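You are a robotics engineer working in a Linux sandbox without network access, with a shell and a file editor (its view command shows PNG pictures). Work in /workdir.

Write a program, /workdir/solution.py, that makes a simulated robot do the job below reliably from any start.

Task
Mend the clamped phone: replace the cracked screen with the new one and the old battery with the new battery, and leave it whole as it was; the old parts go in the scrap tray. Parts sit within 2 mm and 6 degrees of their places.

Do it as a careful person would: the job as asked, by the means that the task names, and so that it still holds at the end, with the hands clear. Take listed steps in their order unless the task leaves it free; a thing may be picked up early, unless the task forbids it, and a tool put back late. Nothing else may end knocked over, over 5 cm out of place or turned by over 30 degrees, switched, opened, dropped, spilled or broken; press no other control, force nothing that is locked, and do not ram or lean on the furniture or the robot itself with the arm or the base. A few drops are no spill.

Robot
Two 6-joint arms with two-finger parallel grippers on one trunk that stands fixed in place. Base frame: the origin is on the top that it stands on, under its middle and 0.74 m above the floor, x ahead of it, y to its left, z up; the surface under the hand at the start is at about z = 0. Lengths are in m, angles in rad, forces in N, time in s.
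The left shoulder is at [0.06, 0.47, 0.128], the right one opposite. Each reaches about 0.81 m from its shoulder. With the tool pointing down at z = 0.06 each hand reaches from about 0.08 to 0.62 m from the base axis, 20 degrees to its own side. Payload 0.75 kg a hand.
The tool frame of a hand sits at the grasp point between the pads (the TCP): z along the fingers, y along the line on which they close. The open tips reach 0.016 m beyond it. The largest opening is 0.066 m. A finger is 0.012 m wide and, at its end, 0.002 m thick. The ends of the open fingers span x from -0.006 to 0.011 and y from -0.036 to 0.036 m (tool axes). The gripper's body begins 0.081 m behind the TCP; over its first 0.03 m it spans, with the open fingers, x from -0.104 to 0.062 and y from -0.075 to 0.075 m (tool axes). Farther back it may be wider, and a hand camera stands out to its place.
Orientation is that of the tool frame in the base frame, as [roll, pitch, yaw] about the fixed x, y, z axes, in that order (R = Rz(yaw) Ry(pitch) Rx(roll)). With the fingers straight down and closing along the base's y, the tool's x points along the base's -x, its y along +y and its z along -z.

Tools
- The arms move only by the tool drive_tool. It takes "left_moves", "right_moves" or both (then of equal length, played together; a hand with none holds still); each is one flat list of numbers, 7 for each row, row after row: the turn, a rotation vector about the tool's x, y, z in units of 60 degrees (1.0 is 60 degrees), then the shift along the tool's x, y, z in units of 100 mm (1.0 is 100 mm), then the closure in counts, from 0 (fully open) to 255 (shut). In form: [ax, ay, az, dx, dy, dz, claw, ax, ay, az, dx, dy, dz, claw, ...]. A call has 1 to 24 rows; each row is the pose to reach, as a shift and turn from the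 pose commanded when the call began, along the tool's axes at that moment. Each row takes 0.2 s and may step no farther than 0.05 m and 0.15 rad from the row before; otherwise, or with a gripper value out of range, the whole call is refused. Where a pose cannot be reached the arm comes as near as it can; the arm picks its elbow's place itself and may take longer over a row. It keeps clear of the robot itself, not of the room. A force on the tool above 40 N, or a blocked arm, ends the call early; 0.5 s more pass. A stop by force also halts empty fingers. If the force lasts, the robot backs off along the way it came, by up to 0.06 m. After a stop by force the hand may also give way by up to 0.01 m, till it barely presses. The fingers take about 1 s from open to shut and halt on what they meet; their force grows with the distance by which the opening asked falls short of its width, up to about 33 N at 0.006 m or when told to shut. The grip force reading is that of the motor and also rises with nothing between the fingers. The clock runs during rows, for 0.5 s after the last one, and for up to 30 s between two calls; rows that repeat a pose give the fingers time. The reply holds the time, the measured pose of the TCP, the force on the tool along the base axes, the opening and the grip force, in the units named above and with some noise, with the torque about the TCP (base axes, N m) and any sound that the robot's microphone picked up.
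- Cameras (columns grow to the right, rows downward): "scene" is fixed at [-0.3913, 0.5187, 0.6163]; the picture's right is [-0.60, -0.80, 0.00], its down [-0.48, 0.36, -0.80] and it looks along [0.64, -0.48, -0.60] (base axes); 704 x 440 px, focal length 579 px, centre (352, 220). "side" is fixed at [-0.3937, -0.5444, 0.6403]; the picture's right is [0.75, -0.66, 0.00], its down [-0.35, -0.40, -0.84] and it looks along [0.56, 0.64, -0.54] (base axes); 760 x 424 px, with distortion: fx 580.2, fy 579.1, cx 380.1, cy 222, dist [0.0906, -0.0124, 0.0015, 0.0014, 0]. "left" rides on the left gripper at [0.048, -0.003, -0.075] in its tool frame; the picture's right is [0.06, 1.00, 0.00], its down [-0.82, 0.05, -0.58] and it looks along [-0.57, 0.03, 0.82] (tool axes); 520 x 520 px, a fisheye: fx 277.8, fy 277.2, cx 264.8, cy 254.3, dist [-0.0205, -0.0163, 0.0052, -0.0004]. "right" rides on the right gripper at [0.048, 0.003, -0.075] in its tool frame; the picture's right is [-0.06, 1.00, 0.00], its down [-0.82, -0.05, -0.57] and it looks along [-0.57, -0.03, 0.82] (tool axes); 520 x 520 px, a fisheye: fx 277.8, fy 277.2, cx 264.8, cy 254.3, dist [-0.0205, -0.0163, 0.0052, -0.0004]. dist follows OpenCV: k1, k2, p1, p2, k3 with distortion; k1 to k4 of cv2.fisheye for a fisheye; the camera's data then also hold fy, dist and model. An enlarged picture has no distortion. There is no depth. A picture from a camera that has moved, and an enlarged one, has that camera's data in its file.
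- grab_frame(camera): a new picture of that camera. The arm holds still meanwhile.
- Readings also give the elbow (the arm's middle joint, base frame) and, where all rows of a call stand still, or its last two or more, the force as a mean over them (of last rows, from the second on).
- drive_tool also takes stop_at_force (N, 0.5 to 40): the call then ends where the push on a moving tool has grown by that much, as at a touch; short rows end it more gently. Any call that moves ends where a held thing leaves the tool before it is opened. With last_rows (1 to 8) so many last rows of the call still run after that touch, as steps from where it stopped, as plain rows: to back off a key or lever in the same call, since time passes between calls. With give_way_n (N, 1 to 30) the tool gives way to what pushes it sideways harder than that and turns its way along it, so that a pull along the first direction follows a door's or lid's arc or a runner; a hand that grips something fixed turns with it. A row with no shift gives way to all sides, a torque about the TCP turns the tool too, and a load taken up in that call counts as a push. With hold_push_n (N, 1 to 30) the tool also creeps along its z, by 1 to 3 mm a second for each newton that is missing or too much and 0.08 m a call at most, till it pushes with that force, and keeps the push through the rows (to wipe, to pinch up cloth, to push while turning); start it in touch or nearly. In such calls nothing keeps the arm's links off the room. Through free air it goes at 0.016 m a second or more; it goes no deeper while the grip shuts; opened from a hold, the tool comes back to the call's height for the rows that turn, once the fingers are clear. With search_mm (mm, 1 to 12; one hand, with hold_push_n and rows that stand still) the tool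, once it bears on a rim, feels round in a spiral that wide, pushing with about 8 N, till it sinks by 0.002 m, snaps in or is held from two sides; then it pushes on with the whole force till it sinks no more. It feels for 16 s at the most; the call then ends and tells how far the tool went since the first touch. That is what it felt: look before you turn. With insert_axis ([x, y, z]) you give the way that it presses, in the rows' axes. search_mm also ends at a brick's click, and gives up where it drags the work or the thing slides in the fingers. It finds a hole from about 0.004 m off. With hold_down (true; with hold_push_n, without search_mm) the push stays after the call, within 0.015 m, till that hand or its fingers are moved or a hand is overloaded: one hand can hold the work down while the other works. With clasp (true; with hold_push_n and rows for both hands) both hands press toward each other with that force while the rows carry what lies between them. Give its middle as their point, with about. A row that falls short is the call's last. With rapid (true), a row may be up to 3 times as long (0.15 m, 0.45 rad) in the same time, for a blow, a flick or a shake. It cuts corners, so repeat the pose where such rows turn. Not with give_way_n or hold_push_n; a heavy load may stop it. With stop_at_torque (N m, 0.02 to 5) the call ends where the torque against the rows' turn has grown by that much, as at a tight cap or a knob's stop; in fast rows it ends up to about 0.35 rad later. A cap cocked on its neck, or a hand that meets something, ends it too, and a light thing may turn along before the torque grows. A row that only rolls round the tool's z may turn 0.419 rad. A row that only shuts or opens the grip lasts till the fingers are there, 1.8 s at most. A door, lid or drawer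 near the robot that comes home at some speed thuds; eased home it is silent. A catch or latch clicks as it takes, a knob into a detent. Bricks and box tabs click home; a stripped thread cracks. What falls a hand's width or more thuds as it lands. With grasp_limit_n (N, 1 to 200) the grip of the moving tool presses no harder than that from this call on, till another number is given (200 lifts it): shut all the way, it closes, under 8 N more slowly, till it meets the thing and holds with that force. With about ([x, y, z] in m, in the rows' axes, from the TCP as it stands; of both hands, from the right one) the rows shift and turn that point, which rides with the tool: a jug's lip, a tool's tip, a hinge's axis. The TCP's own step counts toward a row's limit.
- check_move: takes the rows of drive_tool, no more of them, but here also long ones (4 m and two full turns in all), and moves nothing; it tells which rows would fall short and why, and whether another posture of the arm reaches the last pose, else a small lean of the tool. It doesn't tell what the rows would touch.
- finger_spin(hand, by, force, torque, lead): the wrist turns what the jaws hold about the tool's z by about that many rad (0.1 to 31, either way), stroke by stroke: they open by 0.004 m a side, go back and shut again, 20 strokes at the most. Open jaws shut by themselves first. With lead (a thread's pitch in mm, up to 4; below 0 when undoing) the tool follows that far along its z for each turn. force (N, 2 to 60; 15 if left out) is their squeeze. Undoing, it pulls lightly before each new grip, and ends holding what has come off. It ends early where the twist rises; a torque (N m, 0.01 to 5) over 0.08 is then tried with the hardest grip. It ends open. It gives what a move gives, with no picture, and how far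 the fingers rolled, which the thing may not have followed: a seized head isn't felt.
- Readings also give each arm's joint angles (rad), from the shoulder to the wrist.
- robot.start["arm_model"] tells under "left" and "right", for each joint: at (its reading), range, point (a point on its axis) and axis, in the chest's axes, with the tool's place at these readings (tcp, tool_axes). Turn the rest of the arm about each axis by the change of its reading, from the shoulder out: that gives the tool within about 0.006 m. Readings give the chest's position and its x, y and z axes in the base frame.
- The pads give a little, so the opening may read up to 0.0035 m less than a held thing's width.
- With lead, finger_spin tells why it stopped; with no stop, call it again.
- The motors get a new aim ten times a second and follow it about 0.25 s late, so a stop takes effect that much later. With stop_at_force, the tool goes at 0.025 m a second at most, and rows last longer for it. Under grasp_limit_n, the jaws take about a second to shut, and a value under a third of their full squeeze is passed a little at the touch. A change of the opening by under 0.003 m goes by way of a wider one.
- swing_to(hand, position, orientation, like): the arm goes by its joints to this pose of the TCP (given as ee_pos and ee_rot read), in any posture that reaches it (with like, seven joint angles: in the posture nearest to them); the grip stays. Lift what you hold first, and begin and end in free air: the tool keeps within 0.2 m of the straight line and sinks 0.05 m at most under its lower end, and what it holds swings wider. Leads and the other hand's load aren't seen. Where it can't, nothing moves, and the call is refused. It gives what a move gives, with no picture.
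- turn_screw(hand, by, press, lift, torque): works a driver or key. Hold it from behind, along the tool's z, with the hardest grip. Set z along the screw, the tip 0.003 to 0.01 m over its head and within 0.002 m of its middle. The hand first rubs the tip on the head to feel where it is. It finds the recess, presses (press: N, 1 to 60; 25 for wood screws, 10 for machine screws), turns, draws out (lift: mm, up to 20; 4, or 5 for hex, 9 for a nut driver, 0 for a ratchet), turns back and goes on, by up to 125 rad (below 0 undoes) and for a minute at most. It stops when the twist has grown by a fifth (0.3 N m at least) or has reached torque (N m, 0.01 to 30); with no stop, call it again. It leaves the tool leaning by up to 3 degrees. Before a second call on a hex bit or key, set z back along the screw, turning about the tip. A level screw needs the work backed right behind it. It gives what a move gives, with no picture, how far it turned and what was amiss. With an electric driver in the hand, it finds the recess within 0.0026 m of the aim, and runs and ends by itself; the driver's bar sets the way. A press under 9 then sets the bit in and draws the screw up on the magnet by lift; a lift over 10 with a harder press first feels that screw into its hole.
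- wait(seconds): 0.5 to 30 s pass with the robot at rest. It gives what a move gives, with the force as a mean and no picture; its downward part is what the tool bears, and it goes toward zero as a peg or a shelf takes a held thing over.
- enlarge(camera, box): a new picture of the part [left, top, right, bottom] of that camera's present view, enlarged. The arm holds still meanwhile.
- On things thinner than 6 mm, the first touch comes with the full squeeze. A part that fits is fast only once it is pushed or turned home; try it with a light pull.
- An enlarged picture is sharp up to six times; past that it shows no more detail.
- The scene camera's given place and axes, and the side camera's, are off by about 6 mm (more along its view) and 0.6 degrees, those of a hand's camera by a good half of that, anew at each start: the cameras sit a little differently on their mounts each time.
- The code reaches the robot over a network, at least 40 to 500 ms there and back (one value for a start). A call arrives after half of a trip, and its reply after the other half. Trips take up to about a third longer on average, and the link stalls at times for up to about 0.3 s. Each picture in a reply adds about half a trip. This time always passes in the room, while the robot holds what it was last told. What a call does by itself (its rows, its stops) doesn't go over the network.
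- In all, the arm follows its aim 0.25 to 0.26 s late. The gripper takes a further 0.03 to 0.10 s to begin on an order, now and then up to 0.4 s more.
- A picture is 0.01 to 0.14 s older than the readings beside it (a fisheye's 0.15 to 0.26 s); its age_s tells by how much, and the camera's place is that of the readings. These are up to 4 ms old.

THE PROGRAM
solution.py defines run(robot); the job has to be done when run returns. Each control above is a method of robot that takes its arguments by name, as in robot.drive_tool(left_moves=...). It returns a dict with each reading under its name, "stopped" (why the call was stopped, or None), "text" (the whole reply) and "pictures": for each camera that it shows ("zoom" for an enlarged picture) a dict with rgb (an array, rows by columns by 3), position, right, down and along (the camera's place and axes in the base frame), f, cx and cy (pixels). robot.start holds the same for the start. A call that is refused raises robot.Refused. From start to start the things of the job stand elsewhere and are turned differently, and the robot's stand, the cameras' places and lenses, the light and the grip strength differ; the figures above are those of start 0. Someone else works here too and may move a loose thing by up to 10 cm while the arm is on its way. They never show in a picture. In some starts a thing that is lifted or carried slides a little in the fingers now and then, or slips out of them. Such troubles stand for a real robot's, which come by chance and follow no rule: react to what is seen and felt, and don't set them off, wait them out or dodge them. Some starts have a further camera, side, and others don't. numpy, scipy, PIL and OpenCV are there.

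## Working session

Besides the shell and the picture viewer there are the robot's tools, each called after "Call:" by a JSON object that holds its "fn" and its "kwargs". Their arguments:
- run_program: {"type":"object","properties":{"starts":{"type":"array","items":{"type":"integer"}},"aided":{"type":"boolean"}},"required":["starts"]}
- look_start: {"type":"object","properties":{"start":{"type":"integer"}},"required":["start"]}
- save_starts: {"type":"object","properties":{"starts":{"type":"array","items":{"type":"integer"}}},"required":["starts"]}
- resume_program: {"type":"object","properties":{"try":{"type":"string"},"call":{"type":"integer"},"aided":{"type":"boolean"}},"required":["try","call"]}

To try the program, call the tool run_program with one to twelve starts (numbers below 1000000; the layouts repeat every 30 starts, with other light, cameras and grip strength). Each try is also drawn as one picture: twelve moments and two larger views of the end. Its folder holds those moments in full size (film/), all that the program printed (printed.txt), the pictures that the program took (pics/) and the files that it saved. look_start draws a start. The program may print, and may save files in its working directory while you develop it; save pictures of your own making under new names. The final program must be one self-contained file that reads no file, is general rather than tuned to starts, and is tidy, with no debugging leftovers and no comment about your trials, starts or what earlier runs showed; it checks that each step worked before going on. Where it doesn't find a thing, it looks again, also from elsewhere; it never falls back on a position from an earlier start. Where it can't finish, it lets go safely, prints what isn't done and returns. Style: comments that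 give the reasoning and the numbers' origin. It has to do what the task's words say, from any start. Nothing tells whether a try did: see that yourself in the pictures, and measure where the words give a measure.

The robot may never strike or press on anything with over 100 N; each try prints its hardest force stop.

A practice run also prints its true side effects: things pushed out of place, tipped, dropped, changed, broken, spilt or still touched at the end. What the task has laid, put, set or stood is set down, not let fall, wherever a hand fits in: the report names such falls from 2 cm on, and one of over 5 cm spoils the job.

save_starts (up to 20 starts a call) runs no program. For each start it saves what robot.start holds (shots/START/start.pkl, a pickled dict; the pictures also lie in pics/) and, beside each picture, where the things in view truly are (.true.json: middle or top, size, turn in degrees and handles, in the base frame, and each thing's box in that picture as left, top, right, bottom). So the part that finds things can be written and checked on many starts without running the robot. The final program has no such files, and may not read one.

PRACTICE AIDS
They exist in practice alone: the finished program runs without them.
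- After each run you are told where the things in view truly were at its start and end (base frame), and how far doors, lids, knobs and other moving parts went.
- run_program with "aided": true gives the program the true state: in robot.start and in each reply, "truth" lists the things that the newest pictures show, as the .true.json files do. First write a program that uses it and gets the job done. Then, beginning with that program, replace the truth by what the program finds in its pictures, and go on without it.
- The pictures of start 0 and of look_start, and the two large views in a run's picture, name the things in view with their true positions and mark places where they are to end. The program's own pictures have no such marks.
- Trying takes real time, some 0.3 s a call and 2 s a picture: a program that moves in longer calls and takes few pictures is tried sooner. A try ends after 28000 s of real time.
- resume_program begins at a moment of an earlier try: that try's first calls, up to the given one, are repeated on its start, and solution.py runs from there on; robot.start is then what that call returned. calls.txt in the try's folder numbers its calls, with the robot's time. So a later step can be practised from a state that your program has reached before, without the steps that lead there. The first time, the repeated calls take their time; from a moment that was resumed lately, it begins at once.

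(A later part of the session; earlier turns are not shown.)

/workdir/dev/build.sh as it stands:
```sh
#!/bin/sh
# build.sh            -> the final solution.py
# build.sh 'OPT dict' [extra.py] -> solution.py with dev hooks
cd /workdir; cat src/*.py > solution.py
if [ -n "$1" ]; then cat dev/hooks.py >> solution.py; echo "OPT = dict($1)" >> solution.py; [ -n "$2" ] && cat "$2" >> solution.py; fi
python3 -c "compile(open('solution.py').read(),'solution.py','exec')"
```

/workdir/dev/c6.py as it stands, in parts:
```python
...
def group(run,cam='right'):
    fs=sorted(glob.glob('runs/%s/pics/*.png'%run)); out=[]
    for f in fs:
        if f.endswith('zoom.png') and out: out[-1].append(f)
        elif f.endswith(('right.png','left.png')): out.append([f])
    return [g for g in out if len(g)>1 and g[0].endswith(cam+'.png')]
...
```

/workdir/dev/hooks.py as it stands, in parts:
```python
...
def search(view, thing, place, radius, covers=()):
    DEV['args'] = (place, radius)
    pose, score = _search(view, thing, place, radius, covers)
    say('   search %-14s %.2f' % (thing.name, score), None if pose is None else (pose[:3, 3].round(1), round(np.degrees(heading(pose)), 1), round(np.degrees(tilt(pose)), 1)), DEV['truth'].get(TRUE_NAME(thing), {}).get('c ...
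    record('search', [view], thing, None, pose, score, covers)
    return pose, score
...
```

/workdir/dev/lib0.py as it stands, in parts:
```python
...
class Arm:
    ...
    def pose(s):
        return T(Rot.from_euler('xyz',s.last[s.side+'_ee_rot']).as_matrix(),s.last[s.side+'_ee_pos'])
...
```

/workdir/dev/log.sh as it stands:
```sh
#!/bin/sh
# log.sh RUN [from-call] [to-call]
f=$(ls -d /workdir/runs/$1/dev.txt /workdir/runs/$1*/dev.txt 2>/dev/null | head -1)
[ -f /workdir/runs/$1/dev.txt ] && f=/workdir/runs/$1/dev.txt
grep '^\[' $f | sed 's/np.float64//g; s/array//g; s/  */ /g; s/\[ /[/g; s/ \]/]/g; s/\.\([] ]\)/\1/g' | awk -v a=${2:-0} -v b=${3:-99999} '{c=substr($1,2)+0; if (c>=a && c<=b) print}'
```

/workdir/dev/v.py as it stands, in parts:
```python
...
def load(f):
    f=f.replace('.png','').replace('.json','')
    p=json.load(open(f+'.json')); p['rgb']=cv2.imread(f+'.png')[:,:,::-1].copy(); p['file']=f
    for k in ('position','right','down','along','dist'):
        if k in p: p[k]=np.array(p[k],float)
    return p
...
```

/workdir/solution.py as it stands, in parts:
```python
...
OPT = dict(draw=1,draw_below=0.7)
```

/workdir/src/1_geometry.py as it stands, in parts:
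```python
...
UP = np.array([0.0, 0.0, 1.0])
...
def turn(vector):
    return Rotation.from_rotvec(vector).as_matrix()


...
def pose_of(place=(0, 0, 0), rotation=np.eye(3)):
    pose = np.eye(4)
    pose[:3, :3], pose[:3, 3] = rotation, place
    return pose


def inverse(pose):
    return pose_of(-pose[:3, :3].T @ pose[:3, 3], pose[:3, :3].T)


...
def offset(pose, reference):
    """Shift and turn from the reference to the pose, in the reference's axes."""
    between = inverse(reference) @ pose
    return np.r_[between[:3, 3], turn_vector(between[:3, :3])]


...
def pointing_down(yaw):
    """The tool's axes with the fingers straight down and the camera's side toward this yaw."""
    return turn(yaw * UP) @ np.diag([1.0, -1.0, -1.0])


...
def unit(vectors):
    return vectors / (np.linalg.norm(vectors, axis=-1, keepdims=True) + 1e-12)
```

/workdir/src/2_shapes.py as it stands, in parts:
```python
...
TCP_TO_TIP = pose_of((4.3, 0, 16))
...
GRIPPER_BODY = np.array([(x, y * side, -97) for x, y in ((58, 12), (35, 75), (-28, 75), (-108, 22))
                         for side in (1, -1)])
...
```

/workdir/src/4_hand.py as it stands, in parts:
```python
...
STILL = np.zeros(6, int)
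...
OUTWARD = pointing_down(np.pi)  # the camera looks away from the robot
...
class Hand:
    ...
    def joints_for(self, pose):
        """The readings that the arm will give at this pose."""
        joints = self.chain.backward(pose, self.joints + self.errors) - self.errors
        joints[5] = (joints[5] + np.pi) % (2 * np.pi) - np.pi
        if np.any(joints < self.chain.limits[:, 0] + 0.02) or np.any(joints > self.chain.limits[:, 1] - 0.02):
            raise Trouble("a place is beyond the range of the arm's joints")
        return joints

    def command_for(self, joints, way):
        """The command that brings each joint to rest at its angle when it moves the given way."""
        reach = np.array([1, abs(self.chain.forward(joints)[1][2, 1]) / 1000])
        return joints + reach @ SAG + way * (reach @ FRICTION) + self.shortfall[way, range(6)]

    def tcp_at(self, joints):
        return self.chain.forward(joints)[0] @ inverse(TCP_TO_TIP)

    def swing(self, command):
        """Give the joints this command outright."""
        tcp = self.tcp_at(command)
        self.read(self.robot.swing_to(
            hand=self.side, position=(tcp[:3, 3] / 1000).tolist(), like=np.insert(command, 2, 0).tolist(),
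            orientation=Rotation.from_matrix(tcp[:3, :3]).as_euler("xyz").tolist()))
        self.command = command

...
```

```bash
cd /workdir; ls; ls runs 2>/dev/null | tail -20
```

```text
dev
pics
runs
shots
solution.py
src
start0
053_start74
053_start75
053_start76
053_start77
053_start78
053_start79
053_start80
055_start70
056_start69
056_start70
056_start72
056_start75
056_start79
056_start80
056_start81
056_start82
056_start83
056_start84
056_start85
056_start86
```

```bash
cd /workdir; dev/log.sh 056_start72 353 470 | cut -c1-200 | head -90; sed -n 1,5p runs/056_start72/calls.txt | cut -c1-300; ls runs/056_start72 | head -40
```

```text
[353 469.9] follow clamp 0.98 moved [0.18 0.28 0.32] [0 -0.1 -0] 
[353 469.9] follow bracket 1.00 moved [-0.03 -0.47 -0.54] [-0.2 0.1 -0.1] in clamp [0.07 35.04 26.8] [-0.4 -0 -0.1]
[353 469.9] off_seat 0.17
[353 469.9] errors [([2., -13., 13., 13., 23., -56]), ([32., 18., -16., -65., 20., -3])] shortfall [[[0.1, -0.5, 0.9, 0.0, 1.4, 0.9], [0.1, -0.3, -0.9, -0.2, -0.9, 0.0]], [[0.3, 0.2, 1.1, 0.2, 0.2, -0
[353 469.9] ==== STEP 8 put back the coil plate
[353 469.9] grasp coil plate right square at [0 0] width 42.6 rise 0.0 depth 4.0
[354 473.6] glide left [232 191 115] j6 -0.29 [-0.31 0.82 -0.18] [-0 0.1 0.2]
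[355 476.8] glide left [229 189 115] j6 0.53 [-0.45 -0.76 0.54] [0 -0.2 0.2]
[356 479.8] glide left [280 340 180] j6 0.53 [1.64 0.69 -0.76] [-0 -0.2 0.2]
[357 482.8] glide right [191 -217 110] j6 0.58 [1.27 -0.98 -1.61] [-0.1 0 0.1]
[358 485.4] glide right [193 -219 110] j6 -0.01 [-0.02 0.19 -0.71] [0.1 -0.1 -0.1]
[359 488.6] glide right [87 -88 42] j6 -0.01 [0.32 -0.3 -1.46] [-0.1 -0.2 -0.1]
[360 489.8] open right 48.6 -> 48.7 0.1
[363 490.9] follow coil plate 0.01 moved [11.14 -0 -0.69] [-0 -0.1 -0] in clamp [-86.91 -96.15 2.42] [-0.3 -0.2 -0.2]
[363 490.9] search coil plate 0.19 (([58.8, -55.4, 3]), (175.8), (3.7)) [0.071, 0.004, 0.002]
[363 490.9] !!!! TROUBLE the coil plate is not where it was
[365 495.2] open right 66.0 -> 65.9 0.0
[367 497.4] open left 66.0 -> 65.8 0.0
[367 497.4] ==== STEP 8 put back the coil plate
[368 499.8] glide right [189 -76 84] j6 -0.01 [0.98 -1.21 1.04] [0.1 0.3 0.3]
[369 504.2] glide right [186 -71 84] j6 1.48 [1.44 -0.49 -0.33] [-0.1 0 0]
[370 506.4] glide right [117 -63 125] j6 1.48 [1.35 -1.26 -0.1] [0.1 0.1 0]
[374 509.6] follow clamp 0.96 moved [-1.08 -0.52 -1.22] [-0.1 -0.1 0.1] 
[375 511.9] glide right [137 -13 155] j6 1.45 [-1.55 -2.48 0.9] [0.2 0.1 0.1]
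[380 516.2] follow clamp 0.97 moved [-0.63 0.75 0.33] [-0 0 0.1] 
[381 518.9] glide right [147 -113 155] j6 1.38 [-0.82 -1.96 0.6] [-0.2 0 0.2]
[383 520.0] follow clamp 0.98 moved [-0.11 -0.36 -0.65] [0 0 -0.1] 
[383 520.0] search coil plate 0.98 (([62.9, 1.1, 5.1]), (0.1), (1.0)) [0.071, 0.004, 0.002]
[383 520.0] JOINT coil plate 0.99 (([62.9, 1.6, 3.4]), (-0.1), (1.7)) [[0.071, 0.004, 0.002], -90.0, 0]
[383 520.0] grasp coil plate right UPRIGHT at [-11 0] width 54.1 rise 1.3 depth 4.0
[384 524.0] glide right [190 -56 99] j6 1.38 [-0.45 -1.55 1.67] [0.2 0 0.1]
[386 531.8] glide right [198 -58 99] j6 -1.48 [0.39 -0.76 -0.37] [0.4 0 0.1]
[387 533.6] glide right [51 2 42] j6 -1.47 [54.73 20.55 -21.12] [0.4 -0.1 7.5]
[388 534.6] open right 60.07474183473922 -> 59.9 0.0
[393 537.8] follow clamp 0.99 moved [2.56 -0.46 0.15] [-0 0.5 -0.1] 
[393 537.8] follow coil plate 0.76 moved [1.41 0.05 0.15] [-1.4 1.7 -0.1] in clamp [-120.83 -6.03 3.49] [-0.1 2.9 -0.2]
[393 537.8] grasp coil plate right UPRIGHT at [-11 -0] width 54.0 rise 0.4 depth 4.0
[394 541.0] glide right [53 2 42] j6 -1.49 [50.07 21.28 -18.9] [0.2 -0 6.9]
[395 542.0] open right 60.00742496640665 -> 59.9 0.1
[398 543.0] follow clamp 0.99 moved [-0.05 0.03 -0.08] [0.1 0 -0] 
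[398 543.0] follow coil plate 0.77 moved [-0 0.03 -0.05] [-0.1 0.1 0] in clamp [-120.83 -6 3.44] [-0.2 3 -0.2]
[398 543.0] grasp coil plate right UPRIGHT at [-11 -0] width 54.0 rise 0.5 depth 4.0
[399 546.0] glide right [53 2 42] j6 -1.49 [51.6 17.91 -18.79] [0.2 -0.1 7.1]
[400 547.0] open right 60.01281286580846 -> 59.9 0.2
[403 548.0] follow clamp 0.99 moved [-0.19 -0.2 -0.08] [-0.1 -0 0.1] 
[403 548.0] follow coil plate 0.75 moved [0.02 0.02 0.13] [0 0.1 0] in clamp [-120.81 -5.98 3.56] [-0.2 3 -0.2]
[404 552.1] glide right [192 -180 120] j6 -1.51 [42.67 20.64 -18.07] [0 -0.1 7.1]
[406 558.3] glide right [185 -180 120] j6 0.55 [-4.12 -45.26 -18.29] [-0.2 -0.4 7]
[407 561.3] glide right [280 -340 180] j6 0.51 [-7.14 -45.18 -14.97] [-0.2 0.2 7]
[408 565.9] glide left [165 33 215] j6 1.33 [0.71 0.29 0.46] [0.2 -0.1 0.1]
[410 567.0] follow clamp 0.89 moved [-0.52 2.69 0.23] [0.4 -0.2 0] 
[410 567.0] follow clamp 0.90 moved [-0.53 2.71 0.3] [0.5 -0.2 0.1] 
[410 567.0] grasp coil plate right UPRIGHT at [-11 -0] width 54.0 rise 0.5 depth 4.0
[411 572.6] glide left [280 340 180] j6 0.54 [-1.18 -0.83 -1.7] [-0 0.1 -0.3]
[412 576.2] glide right [191 -195 118] j6 0.50 [3.61 -44.98 -17.05] [-0.3 -0 7]
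[414 582.8] glide right [198 -194 118] j6 -1.52 [40.07 19.37 -17.9] [0.3 -0.3 7]
[415 587.0] glide right [53 2 42] j6 -1.49 [53.56 20.59 -16.66] [0 -0.1 7]
[416 588.0] open right 60.01122389553387 -> 59.9 0.0
[419 589.2] follow clamp 0.99 moved [0.45 0.42 0.07] [0 -0 -0] 
[419 589.2] follow coil plate 0.70 moved [0.49 -0.07 0.78] [-1.9 -0.4 0.6] in clamp [-120.28 -6.05 4.32] [-2 2.6 0.5]
[419 589.2] grasp coil plate left UPRIGHT at [-11 -0] width 54.1 rise 2.2 depth 4.0
[420 593.2] glide right [193 -181 119] j6 -1.50 [41.4 18.85 -17.39] [-0 0 7.1]
[422 599.4] glide right [185 -182 119] j6 0.55 [-5.56 -45.39 -18.37] [-0.3 -0.5 7.1]
[423 602.4] glide right [280 -340 180] j6 0.52 [-7.67 -43.02 -15.78] [-0.1 0.1 6.9]
[424 605.8] glide left [191 173 112] j6 0.53 [-1.86 2.5 0.25] [0.1 0.1 -0]
[426 612.0] glide left [198 172 112] j6 -1.53 [-0.47 -0.33 -0.54] [-0.1 -0.1 -0.2]
[427 614.4] glide left [53 1 42] j6 -1.50 [35.07 -41.33 -16.72] [-0.1 0.1 -6.2]
[428 615.4] open left 60.10655299807986 -> 60.2 0.1
[432 617.5] follow clamp 0.96 moved [0.23 -1.34 -0.11] [-0.5 0.5 0.1] 
[432 617.5] follow coil plate 0.63 moved [-0.57 0.75 0.6] [0.3 -0 -0.1] in clamp [-120.83 -5.28 4.92] [-1.7 2.6 0.4]
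[432 617.5] search coil plate 0.73 (([65 , 2.5, 6.3]), (0.1), (2.1)) [0.071, 0.004, 0.002]
[432 617.5] follow coil plate 0.65 moved [-0.44 -0.18 -0.7] [0 0.2 -0.4] in clamp [-120.56 -5.27 5.61] [0.6 2.2 -0.3]
[432 617.5] grasp coil plate right UPRIGHT at [-11 0] width 54.0 rise 0.8 depth 4.0
[433 622.7] glide left [190 193 119] j6 -1.53 [37.49 -40.88 -15.54] [0.6 0.2 -5.9]
[435 628.9] glide left [182 194 119] j6 0.50 [19.37 50.39 -14.23] [-0.4 0.1 -5.7]
[436 631.9] glide left [280 340 180] j6 0.41 [4.09 60.41 -16.39] [-0.3 0.7 -6.3]
[437 635.6] glide right [191 -193 119] j6 0.50 [0.34 -44.75 -17.94] [-0.2 -0.2 6.9]
[439 642.1] glide right [198 -193 119] j6 -1.52 [40.89 18.5 -18.48] [0.5 -0.2 6.9]
[440 646.3] glide right [53 2 42] j6 -1.49 [51.01 21.52 -19] [-0.1 0.1 6.7]
[441 647.3] open right 60.03882246245597 -> 59.9 0.2
[444 648.4] follow clamp 0.99 moved [-0.28 -0.15 0.04] [-0 0 0] 
[444 648.4] follow coil plate 0.73 moved [-0.07 -0.76 -1.98] [-0.7 0.6 0.1] in clamp [-120.72 -6.01 3.63] [-0.1 2.8 -0.2]
[445 650.2] glide right [53 2 13] j6 -1.50 [55.55 19.13 -28.36] [1.3 -0.2 7.7]
[449 652.4] follow clamp 1.00 moved [0.14 0.05 0.24] [0 -0 -0.1] 
[449 652.4] follow coil plate 0.57 moved [0.08 0.06 -0.12] [-0.1 0.5 -0] in clamp [-120.64 -5.95 3.51] [-0.2 3.3 -0.3]
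[449 652.4] search coil plate 0.80 (([64.9, 1.6, 4.2]), (0.4), (3.2)) [0.071, 0.004, 0.002]
[449 652.4] follow coil plate 0.65 moved [0.26 -0.09 0.54] [-0.8 -0.2 0.4] in clamp [-119.94 -6.14 4.69] [-2.3 2.7 0.8]
[459 661.7] settle right 10 [53.5 23.09 -27.45] [2.4 -0.3 8.4]
[463 663.9] follow clamp 1.00 moved [-0.04 -0.19 -0.06] [-0.1 -0 0] 
[463 663.9] follow coil plate 0.65 moved [0.07 0.01 0.1] [-0.2 -0 0.1] in clamp [-119.86 -6.13 4.79] [-2.5 2.7 0.9]
1 0.9 s swing_to
2 1.7 s swing_to
3 2.8 s wait
4 3.8 s wait
5 3.9 s grab_frame
calls.txt
dev.txt
film
film.png
log.pkl
o0034_new_screen.jpg
o0363_coil_plate.jpg
o0432_coil_plate.jpg
o0449_coil_plate.jpg
o0463_coil_plate.jpg
o0476_coil_plate.jpg
o0489_coil_plate.jpg
o0515_coil_plate.jpg
o0532_coil_plate.jpg
o0597_coil_plate.jpg
o0670_coil_plate.jpg
o0980_coil_plate.jpg
o0987_coil_plate.jpg
o1050_coil_plate.jpg
o1122_coil_plate.jpg
o1299_coil_plate.jpg
pics
printed.txt
solution.py
state0_0.pkl
state1_37.pkl
state2_83.pkl
state3_89.pkl
state4_145.pkl
state5_192.pkl
state6_245.pkl
state7_296.pkl
state8_1054.pkl
state8_1126.pkl
state8_1274.pkl
state8_1303.pkl
state8_353.pkl
state8_367.pkl
state8_521.pkl
state8_601.pkl
```

```bash
cd /workdir; python3 - <<'E'
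import pickle
L=pickle.load(open('runs/056_start72/log.pkl','rb'))['log']
for c,name,kw,r in L:
    if c in (386,387,388):
        print(c,name,{k:(len(v) if isinstance(v,list) else v) for k,v in kw.items()}); print({k:v for k,v in r.items()})
E
sed -n 385,390p runs/056_start72/calls.txt; cat runs/056_start72/printed.txt | head -30
```

```text
386 drive_tool {'right_moves': 63}
{'stopped': None, 'time_s': 531.8, 'left_ee_pos': [0.28, 0.337, 0.1974], 'left_ee_rot': [-3.07, -0.01, -3.1], 'left_contact_force': [-0.1, 0.0, 0.2], 'left_wrist_torque': [0.02, 0.01, 0.01], 'left_opening': 0.0658, 'left_grasp_force': 0.0, 'left_joint angles': [0.492, -0.349, 0.0, 2.032, 0.068, 1.433, 0.525], 'left_elbow': [0.0171, 0.4926, 0.4312], 'right_ee_pos': [0.1983, -0.0491, 0.1116], 'right_ee_rot': [-3.112, -0.009, -0.399], 'right_contact_force': [0.8, 1.2, 0.3], 'right_wrist_torque': [-0.07, 0.05, -0.05], 'right_opening': 0.0659, 'right_grasp_force': 0.1, 'right_joint angles': [1.258, 0.312, 0.0, 1.541, -0.014, 1.258, -1.48], 'right_elbow': [0.1054, -0.3294, 0.3961], "right joints allow a turn about the tool's z of": [4.538, -1.571], 'chest position': [-0.0001, -0.0001, 0.128], 'chest axes': [[1.0, 0.0, 0.0], [0.0, 1.0, 0.0], [0.0, 0.0, 1.0]]}
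387 drive_tool {'right_moves': 84}
{'stopped': None, 'time_s': 533.6, 'left_ee_pos': [0.28, 0.337, 0.1975], 'left_ee_rot': [-3.07, -0.01, -3.1], 'left_contact_force': [0.0, 0.7, 0.2], 'left_wrist_torque': [0.02, 0.01, -0.01], 'left_opening': 0.0658, 'left_grasp_force': 0.0, 'left_joint angles': [0.492, -0.349, 0.0, 2.032, 0.068, 1.433, 0.525], 'left_elbow': [0.0171, 0.4926, 0.4312], 'right_ee_pos': [0.1036, -0.0113, 0.0754], 'right_ee_rot': [-3.114, -0.009, -0.183], 'right_contact_force': [0.7, -6.3, -0.4], 'right_wrist_torque': [-0.03, 0.02, -0.02], 'right_opening': 0.0659, 'right_grasp_force': 0.1, 'right_joint angles': [1.48, 0.408, 0.0, 1.518, -0.012, 1.187, -1.473], 'right_elbow': [0.0768, -0.2959, 0.3789], 'right hand out of reach, approached as far as the arm can': "row 6 (row 6: the arm would meet the robot's body; short by 0.021 m and 0.052 rad)", "right joints allow a turn about the tool's z of": [4.538, -1.571], 'chest position': [-0.0001, -0.0001, 0.128], 'chest axes': [[1.0, 0.0, 0.0], [0.0, 1.0, 0.0], [0.0, 0.0, 1.0]]}
388 drive_tool {'right_moves': 14}
{'stopped': None, 'time_s': 534.6, 'left_ee_pos': [0.28, 0.337, 0.1975], 'left_ee_rot': [-3.07, -0.01, -3.1], 'left_contact_force': [0.1, 0.1, -0.2], 'left_mean force': [0.02, -0.1, -0.06], 'left_wrist_torque': [0.01, 0.0, 0.0], 'left_opening': 0.0658, 'left_grasp_force': 0.0, 'left_joint angles': [0.492, -0.349, 0.0, 2.032, 0.068, 1.433, 0.525], 'left_elbow': [0.0171, 0.4926, 0.4312], 'right_ee_pos': [0.1039, -0.0104, 0.0757], 'right_ee_rot': [-3.117, -0.011, -0.183], 'right_contact_force': [-0.1, -7.1, -0.6], 'right_mean force': [-0.43, -6.49, -0.66], 'right_wrist_torque': [0.04, 0.03, -0.06], 'right_opening': 0.0599, 'right_grasp_force': 0.0, 'right_joint angles': [1.482, 0.415, 0.0, 1.506, -0.014, 1.197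, -1.475], 'right_elbow': [0.0741, -0.2936, 0.378], "right joints allow a turn about the tool's z of": [4.538, -1.571], 'chest position': [-0.0001, -0.0001, 0.128], 'chest axes': [[1.0, 0.0, 0.0], [0.0, 1.0, 0.0], [0.0, 0.0, 1.0]]}
385 529.4 s drive_tool
386 531.8 s drive_tool
387 533.6 s drive_tool
388 534.6 s drive_tool
389 535.7 s wait
390 536.7 s wait
Trying again: the coil plate is not where it was.
Trying again: the hand would not line up with the coil plate.
Trying again: the coil plate is not where it was.
Trying again: the coil plate is not where it was.
Trying again: the hand would not line up with the coil plate.
Trying again: the hand would not line up with the coil plate.
Trying again: the coil plate is not where it was.
Trying again: the coil plate is not where it was.
Trying again: the coil plate is not where it was.
Trying again: the hand would not line up with the coil plate.
Trying again: the coil plate is not where it was.
Trying again: the hand would not line up with the coil plate.
While clearing up: it found no way there; nothing moved.
While clearing up: it found no way there; nothing moved.
While clearing up: it found no way there; nothing moved.
Not done: put back the coil plate; put on the new screen; see that the old parts are still in the tray.
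1453 END cpu 108
```

```bash
cd /workdir; ls runs/056_start72/pics | sed -n 1,5p; ls runs/056_start72/pics | wc -l; ls runs/056_start72/film; ls dev
```

```text
000_left.json
000_left.png
000_right.json
000_right.png
000_scene.json
632
00_0s.png
01_53s.png
02_115s.png
03_186s.png
04_292s.png
05_446s.png
06_682s.png
07_841s.png
08_1038s.png
09_1281s.png
10_1669s.png
11_1974s.png
a1.pkl
a1.py
a2.py
a3.py
a4.py
a5.py
brief.sh
build.sh
c1.py
c2.py
c3.py
c4.py
c5.py
c6.py
c7.py
c8.py
c9.py
calls.py
cases.txt
drop.py
dv.py
e1.py
e10.py
e11.py
e12.py
e13.py
e2.py
e3.py
e4.py
e5.py
e6.py
e7.py
e8.py
e9.py
f1.py
f2.py
f3.py
f4.py
falls_032.pkl
g1.py
g2.py
g3.py
g4.py
g5.py
g6.py
g6b.py
g7.py
h1.py
h2.py
h3.py
h4.py
h5.py
h6.py
hooks.py
kin.py
kin_in.py
l1.py
l2.py
l3.py
l4.py
lib0.py
log.sh
m1.png
m2.png
m3.png
mont.py
n1.py
n2.py
n3.py
o0.txt
o1.txt
p.png
plain_053.py
plot.py
s1.py
s2.py
src_026
src_028
src_044
src_048
src_052b
sub.py
t1.py
t2.py
t3.py
t4.py
t5.py
t6.py
v.py
v12.pkl
v16.pkl
vall.pkl
vis0.py
x1.py
x2.py
```

View /workdir/runs/056_start72/film/06_682s.png

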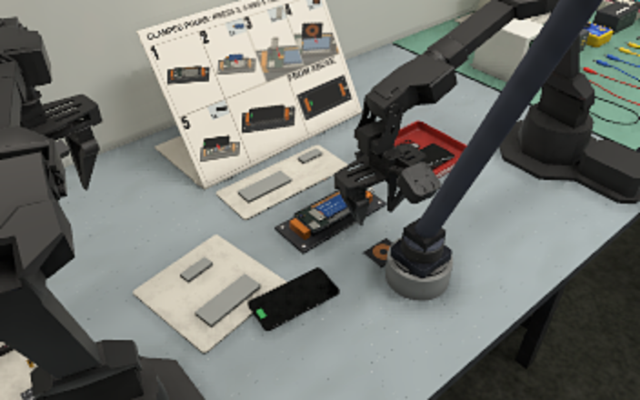

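```bash
cd /workdir
cat > dev/k1.py <<'E'

def main(robot):
    job = JOB
    out = []
    for hand in job.hands:
        hand.swing(hand.command_for(hand.joints_for(pose_of((250, -300 if hand.side == 'right' else 300, 150), OUTWARD)), STILL))
    hand = job.right
    first = True
    def ok(pose):
        nonlocal first
        try: j = hand.joints_for(pose)
        except Trouble: return None
        mid = pose_of(np.r_[250 * unit(pose[:2, 3]), pose[2, 3]], pose[:3, :3])
        try: jm = hand.joints_for(mid)
        except Trouble: jm = j
        half = (hand.command + jm) / 2
        moves = []
        for row in (half, jm, j):
            change = offset(hand.tcp_at(row), hand.tcp_at(hand.command))
            moves += [*(change[3:] * 3 / np.pi).tolist(), *(change[:3] / 100).tolist(), 0]
        r = robot.check_move(right_moves=moves)
        if first or OPT.get('verbose'): print(pose[:3, 3], r.keys(), r['text']); first = False
        return r['text']
    for z in (0,):
        for x in (160, 130, 100, 70):
            for yaw in (np.pi, np.pi / 2, 0.3):
                t = ok(pose_of((x, 0, z), pointing_down(yaw)))
                print(x, yaw, t and t[:400])
OPT['main'] = main
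E
dev/build.sh 'draw=0' dev/k1.py
```

```text
(no output)
```

Call:
{"fn": "run_program", "kwargs": {"starts": [0], "aided": true}}

```text
start 0: the program ran to its end; ended at 5 s after 12 calls; force stops 0; side effects: none; picture: runs/057_start0/film.png
truly, at the start (base frame, m): new battery middle [0.226, 0.227, 0.014], turned -90.0 degrees; new screen middle [0.051, 0.234, 0.006], turned -9.0 degrees; cracked screen middle [0.243, 0.01, 0.027], turned -90.0 degrees; scrap top [0.268, -0.235, 0.004], turned -90.0 degrees; parts board middle [0.383, 0.01, 0.006], turned -90.0 degrees; scrap tray middle [0.268, -0.235, 0.012], turned -90.0 degrees; leaflet middle [0.57, -0.003, 0.133], turned -92.0 degrees; parts board middle [0.184, 0.229, 0.006], turned -90.0 degrees; earpiece middle [0.275, 0.52, 0.007], turned -90.0 degrees; key mat middle [0.211, 0.525, 0.015], turned -90.0 degrees; front shell middle [0.336, 0.565, 0.011], turned -90.0 degrees; parts board middle [0.273, 0.565, 0.006], turned -90.0 degrees; display window middle [0.275, 0.605, 0.013], turned -90.0 degrees
truly, at the end (base frame, m): new battery middle [0.226, 0.227, 0.014], turned -90.0 degrees; new screen middle [0.051, 0.234, 0.006], turned -9.0 degrees; cracked screen middle [0.243, 0.01, 0.027], turned -90.0 degrees; scrap top [0.268, -0.235, 0.004], turned -90.0 degrees; scrap tray middle [0.268, -0.235, 0.012], turned -90.0 degrees; parts board middle [0.184, 0.229, 0.006], turned -90.0 degrees; earpiece middle [0.275, 0.52, 0.007], turned -90.0 degrees; key mat middle [0.211, 0.525, 0.015], turned -90.0 degrees; parts board middle [0.273, 0.565, 0.006], turned -90.0 degrees; front shell middle [0.336, 0.565, 0.011], turned -90.0 degrees; display window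 middle [0.275, 0.605, 0.013], turned -90.0 degrees; parts board middle [0.383, 0.01, 0.006], turned -90.0 degrees; small display middle [0.211, 0.61, 0.014], turned -90.0 degrees; leaflet middle [0.57, -0.003, 0.133], turned -92.0 degrees
[160.   0.   0.] dict_keys(['stopped', 'text', 'every row is in reach', 'truth', 'pictures']) every row is in reach
160 3.141592653589793 every row is in reach
160 1.5707963267948966 every row is in reach
160 0.3 right hand would fall short: row 2, 3 (row 2: joint 6 at its end (1 is at the shoulder); short by 0.039 m and 0.942 rad; another posture of the arm reaches the last pose)
130 3.141592653589793 every row is in reach
130 1.5707963267948966 every row is in reach
130 0.3 right hand would fall short: row 2, 3 (row 2: joint 6 at its end (1 is at the shoulder); short by 0.039 m and 0.942 rad; another posture of the arm reaches the last pose)
100 3.141592653589793 every row is in reach
100 1.5707963267948966 None
100 0.3 right hand would fall short: row 2, 3 (row 2: joint 6 at its end (1 is at the shoulder); short by 0.039 m and 0.942 rad; no clear posture reaches the last pose from here; it does with the tool turned by [0.244, 0.07, 0.0] rad about the base axes)
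70 3.141592653589793 right hand would fall short: row 3 (row 3: the arm would meet the robot's body; short by 0.015 m and 0.0 rad; no clear posture reaches the last pose from here; it does with the tool turned by [-0.192, 0.192, 0.0] rad about the base axes)
70 1.5707963267948966 None
70 0.3 right hand would fall short: row 2, 3 (row 2: joint 6 at its end (1 is at the shoulder); short by 0.039 m and 0.942 rad; no clear posture reaches the last pose from here; it does with the tool turned by [-0.157, 0.506, 0.0] rad about the base axes)
12 END cpu 0
```

```bash
cd /workdir; cat > dev/k1.py <<'E'

def main(robot):
    import re
    job = JOB
    out = []
    for hand in job.hands:
        hand.swing(hand.command_for(hand.joints_for(pose_of((250, -300 if hand.side == 'right' else 300, 150), OUTWARD)), STILL))
    hand = job.right
    def limit(phi, yaw, z, lean):
        d = np.array([np.cos(phi), np.sin(phi), 0])
        R = turn(lean * np.cross(UP, d)) @ pointing_down(yaw)
        try:
            js = [hand.joints_for(pose_of(r * d + z * UP, R)) for r in (200,)]
        except Trouble: return None
        tcps = [hand.tcp_at(hand.command + s * (js[0] - hand.command)) for s in (0.25, 0.5, 0.75, 1)]
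        tcps.append(pose_of(30 * d + z * UP, R) @ inverse(TCP_TO_TIP))
        moves = []
        for tcp in tcps:
            change = offset(tcp, hand.tcp_at(hand.command))
            moves += [*(change[3:] * 3 / np.pi).tolist(), *(change[:3] / 100).tolist(), 0]
        return robot.check_move(right_moves=moves)['text']
    for z, lean in ((0, 0), (42, 0), (120, 0), (0, 0.35)):
        for phi in (-60, -25, 0, 30):
            row = []
            for rel in range(0, 360, 30):
                t = limit(np.radians(phi), np.radians(phi + rel), z, lean)
                out.append((z, lean, phi, rel, t))
                m = t and re.search(r'short by ([\d.]+) m and ([\d.]+)', t)
                row.append('  - ' if t is None else ' ok ' if not m else '%3d%s' % (30 + 1000 * float(m.group(1)), ' ' if "row 5 (row 5: the arm would meet" in t else '?'))
            print(z, lean, '%4d' % phi, ' '.join(row))
    pickle.dump(out, open('limits.pkl', 'wb'))
OPT['main'] = main
E
dev/build.sh 'draw=0' dev/k1.py
```

```text
(no output)
```

Call:
{"fn": "run_program", "kwargs": {"starts": [0], "aided": true}}

```text
start 0: the program ran to its end; ended at 27 s after 169 calls; force stops 0; side effects: none; picture: runs/058_start0/film.png
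truly, at the start (base frame, m): new battery middle [0.226, 0.227, 0.014], turned -90.0 degrees; new screen middle [0.051, 0.234, 0.006], turned -9.0 degrees; cracked screen middle [0.243, 0.01, 0.027], turned -90.0 degrees; scrap top [0.268, -0.235, 0.004], turned -90.0 degrees; parts board middle [0.383, 0.01, 0.006], turned -90.0 degrees; scrap tray middle [0.268, -0.235, 0.012], turned -90.0 degrees; leaflet middle [0.57, -0.003, 0.133], turned -92.0 degrees; parts board middle [0.184, 0.229, 0.006], turned -90.0 degrees; earpiece middle [0.275, 0.52, 0.007], turned -90.0 degrees; key mat middle [0.211, 0.525, 0.015], turned -90.0 degrees; front shell middle [0.336, 0.565, 0.011], turned -90.0 degrees; parts board middle [0.273, 0.565, 0.006], turned -90.0 degrees; display window middle [0.275, 0.605, 0.013], turned -90.0 degrees
truly, at the end (base frame, m): new battery middle [0.226, 0.227, 0.014], turned -90.0 degrees; new screen middle [0.051, 0.234, 0.006], turned -9.0 degrees; cracked screen middle [0.243, 0.01, 0.027], turned -90.0 degrees; scrap top [0.268, -0.235, 0.004], turned -90.0 degrees; scrap tray middle [0.268, -0.235, 0.012], turned -90.0 degrees; parts board middle [0.184, 0.229, 0.006], turned -90.0 degrees; earpiece middle [0.275, 0.52, 0.007], turned -90.0 degrees; key mat middle [0.211, 0.525, 0.015], turned -90.0 degrees; parts board middle [0.273, 0.565, 0.006], turned -90.0 degrees; front shell middle [0.336, 0.565, 0.011], turned -90.0 degrees; display window middle [0.275, 0.605, 0.013], turned -90.0 degrees; small display middle [0.211, 0.61, 0.014], turned -90.0 degrees; parts board middle [0.383, 0.01, 0.006], turned -90.0 degrees; leaflet middle [0.57, -0.003, 0.133], turned -92.0 degrees
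0 0  -60 132  102   49?  43?  47? 158?  89   81  108  110  116   87 
0 0  -25 128   49?  41?  46? 105   79   87   81  107  110  112   89 
0 0    0  56?  46?  52? 109  107   79   86   79  107  109  112   88 
0 0   30  53?  60? 114  109  107   78   88   79  108  107  113   64?
42 0  -60 123  111   47?  42?  45? 158?  69   69   90   93   96   70 
42 0  -25 114   47?  41?  45?  85   69   65   69   89   93   93   72 
42 0    0  54?  45?  51?  92?  88   70   64   68   87   91   92   70 
42 0   30  52?  59? 106?  91   87   67   63   70   90   90   94   62?
120 0  -60  89  103   45?  41?  44? 158?  ok   49   38   67   73   58 
120 0  -25  89   46?  40?  44?  57   ok   35   38   39   60   60   39 
120 0    0  53?  44?  50?  93?  52   ok   38   ok   52   54   57   34 
120 0   30   -    -    -    -    -    -    -    -    -    -    -    - 
0 0.35  -60  77   72   92   34? 149?  62   46   64   87   90   91   67 
0 0.35  -25  70   43?  35?  94?  85   64   44   64   87   90   88   72 
0 0.35    0  68   42?   -   89   87   64   41   63   87   89   90   70 
0 0.35   30   -    -    -    -    -    -    -    -    -    -    -    - 
169 END cpu 2
```

```bash
cd /workdir
python3 - <<'E'
import pickle,glob,collections
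keys=collections.Counter()
for f in sorted(glob.glob('runs/*/log.pkl')):
    try: L=pickle.load(open(f,'rb'))
    except Exception as e: continue
    L=L['log'] if isinstance(L,dict) else L
    n=0
    for c,name,kw,r in L:
        if name=='check_move': continue
        for k in r:
            keys[k]+=1
            if 'reach' in k:
                n+=1
                if n<3: print(f,c,name,r[k])
print(keys)
E
ls runs | cut -c1-3 | uniq -c | tr '\n' ' '; df -h /workdir | tail -1
```

```text
      1 002       1 004       1 005       1 006       3 007       1 008       2 009       1 010       1 011       1 012       1 013       1 014       1 015       1 016       2 017       2 018       2 019       2 020       2 021       2 022       1 023       1 024       2 025       1 026       1 027       6 028      12 029      12 030       1 031       8 032       1 033       1 034       1 035       1 036       1 037       1 038       1 039       1 040       1 041       1 042       1 043       1 044       1 045       1 046       1 047       1 048      12 049       9 050       9 051       8 052      12 053       1 055      12 056       1 057       1 058 /dev/vda        252G   14G   69G  17% /Traceback (most recent call last):
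  File "<stdin>", line 8, in <module>
ValueError: too many values to unpack (expected 4)
```

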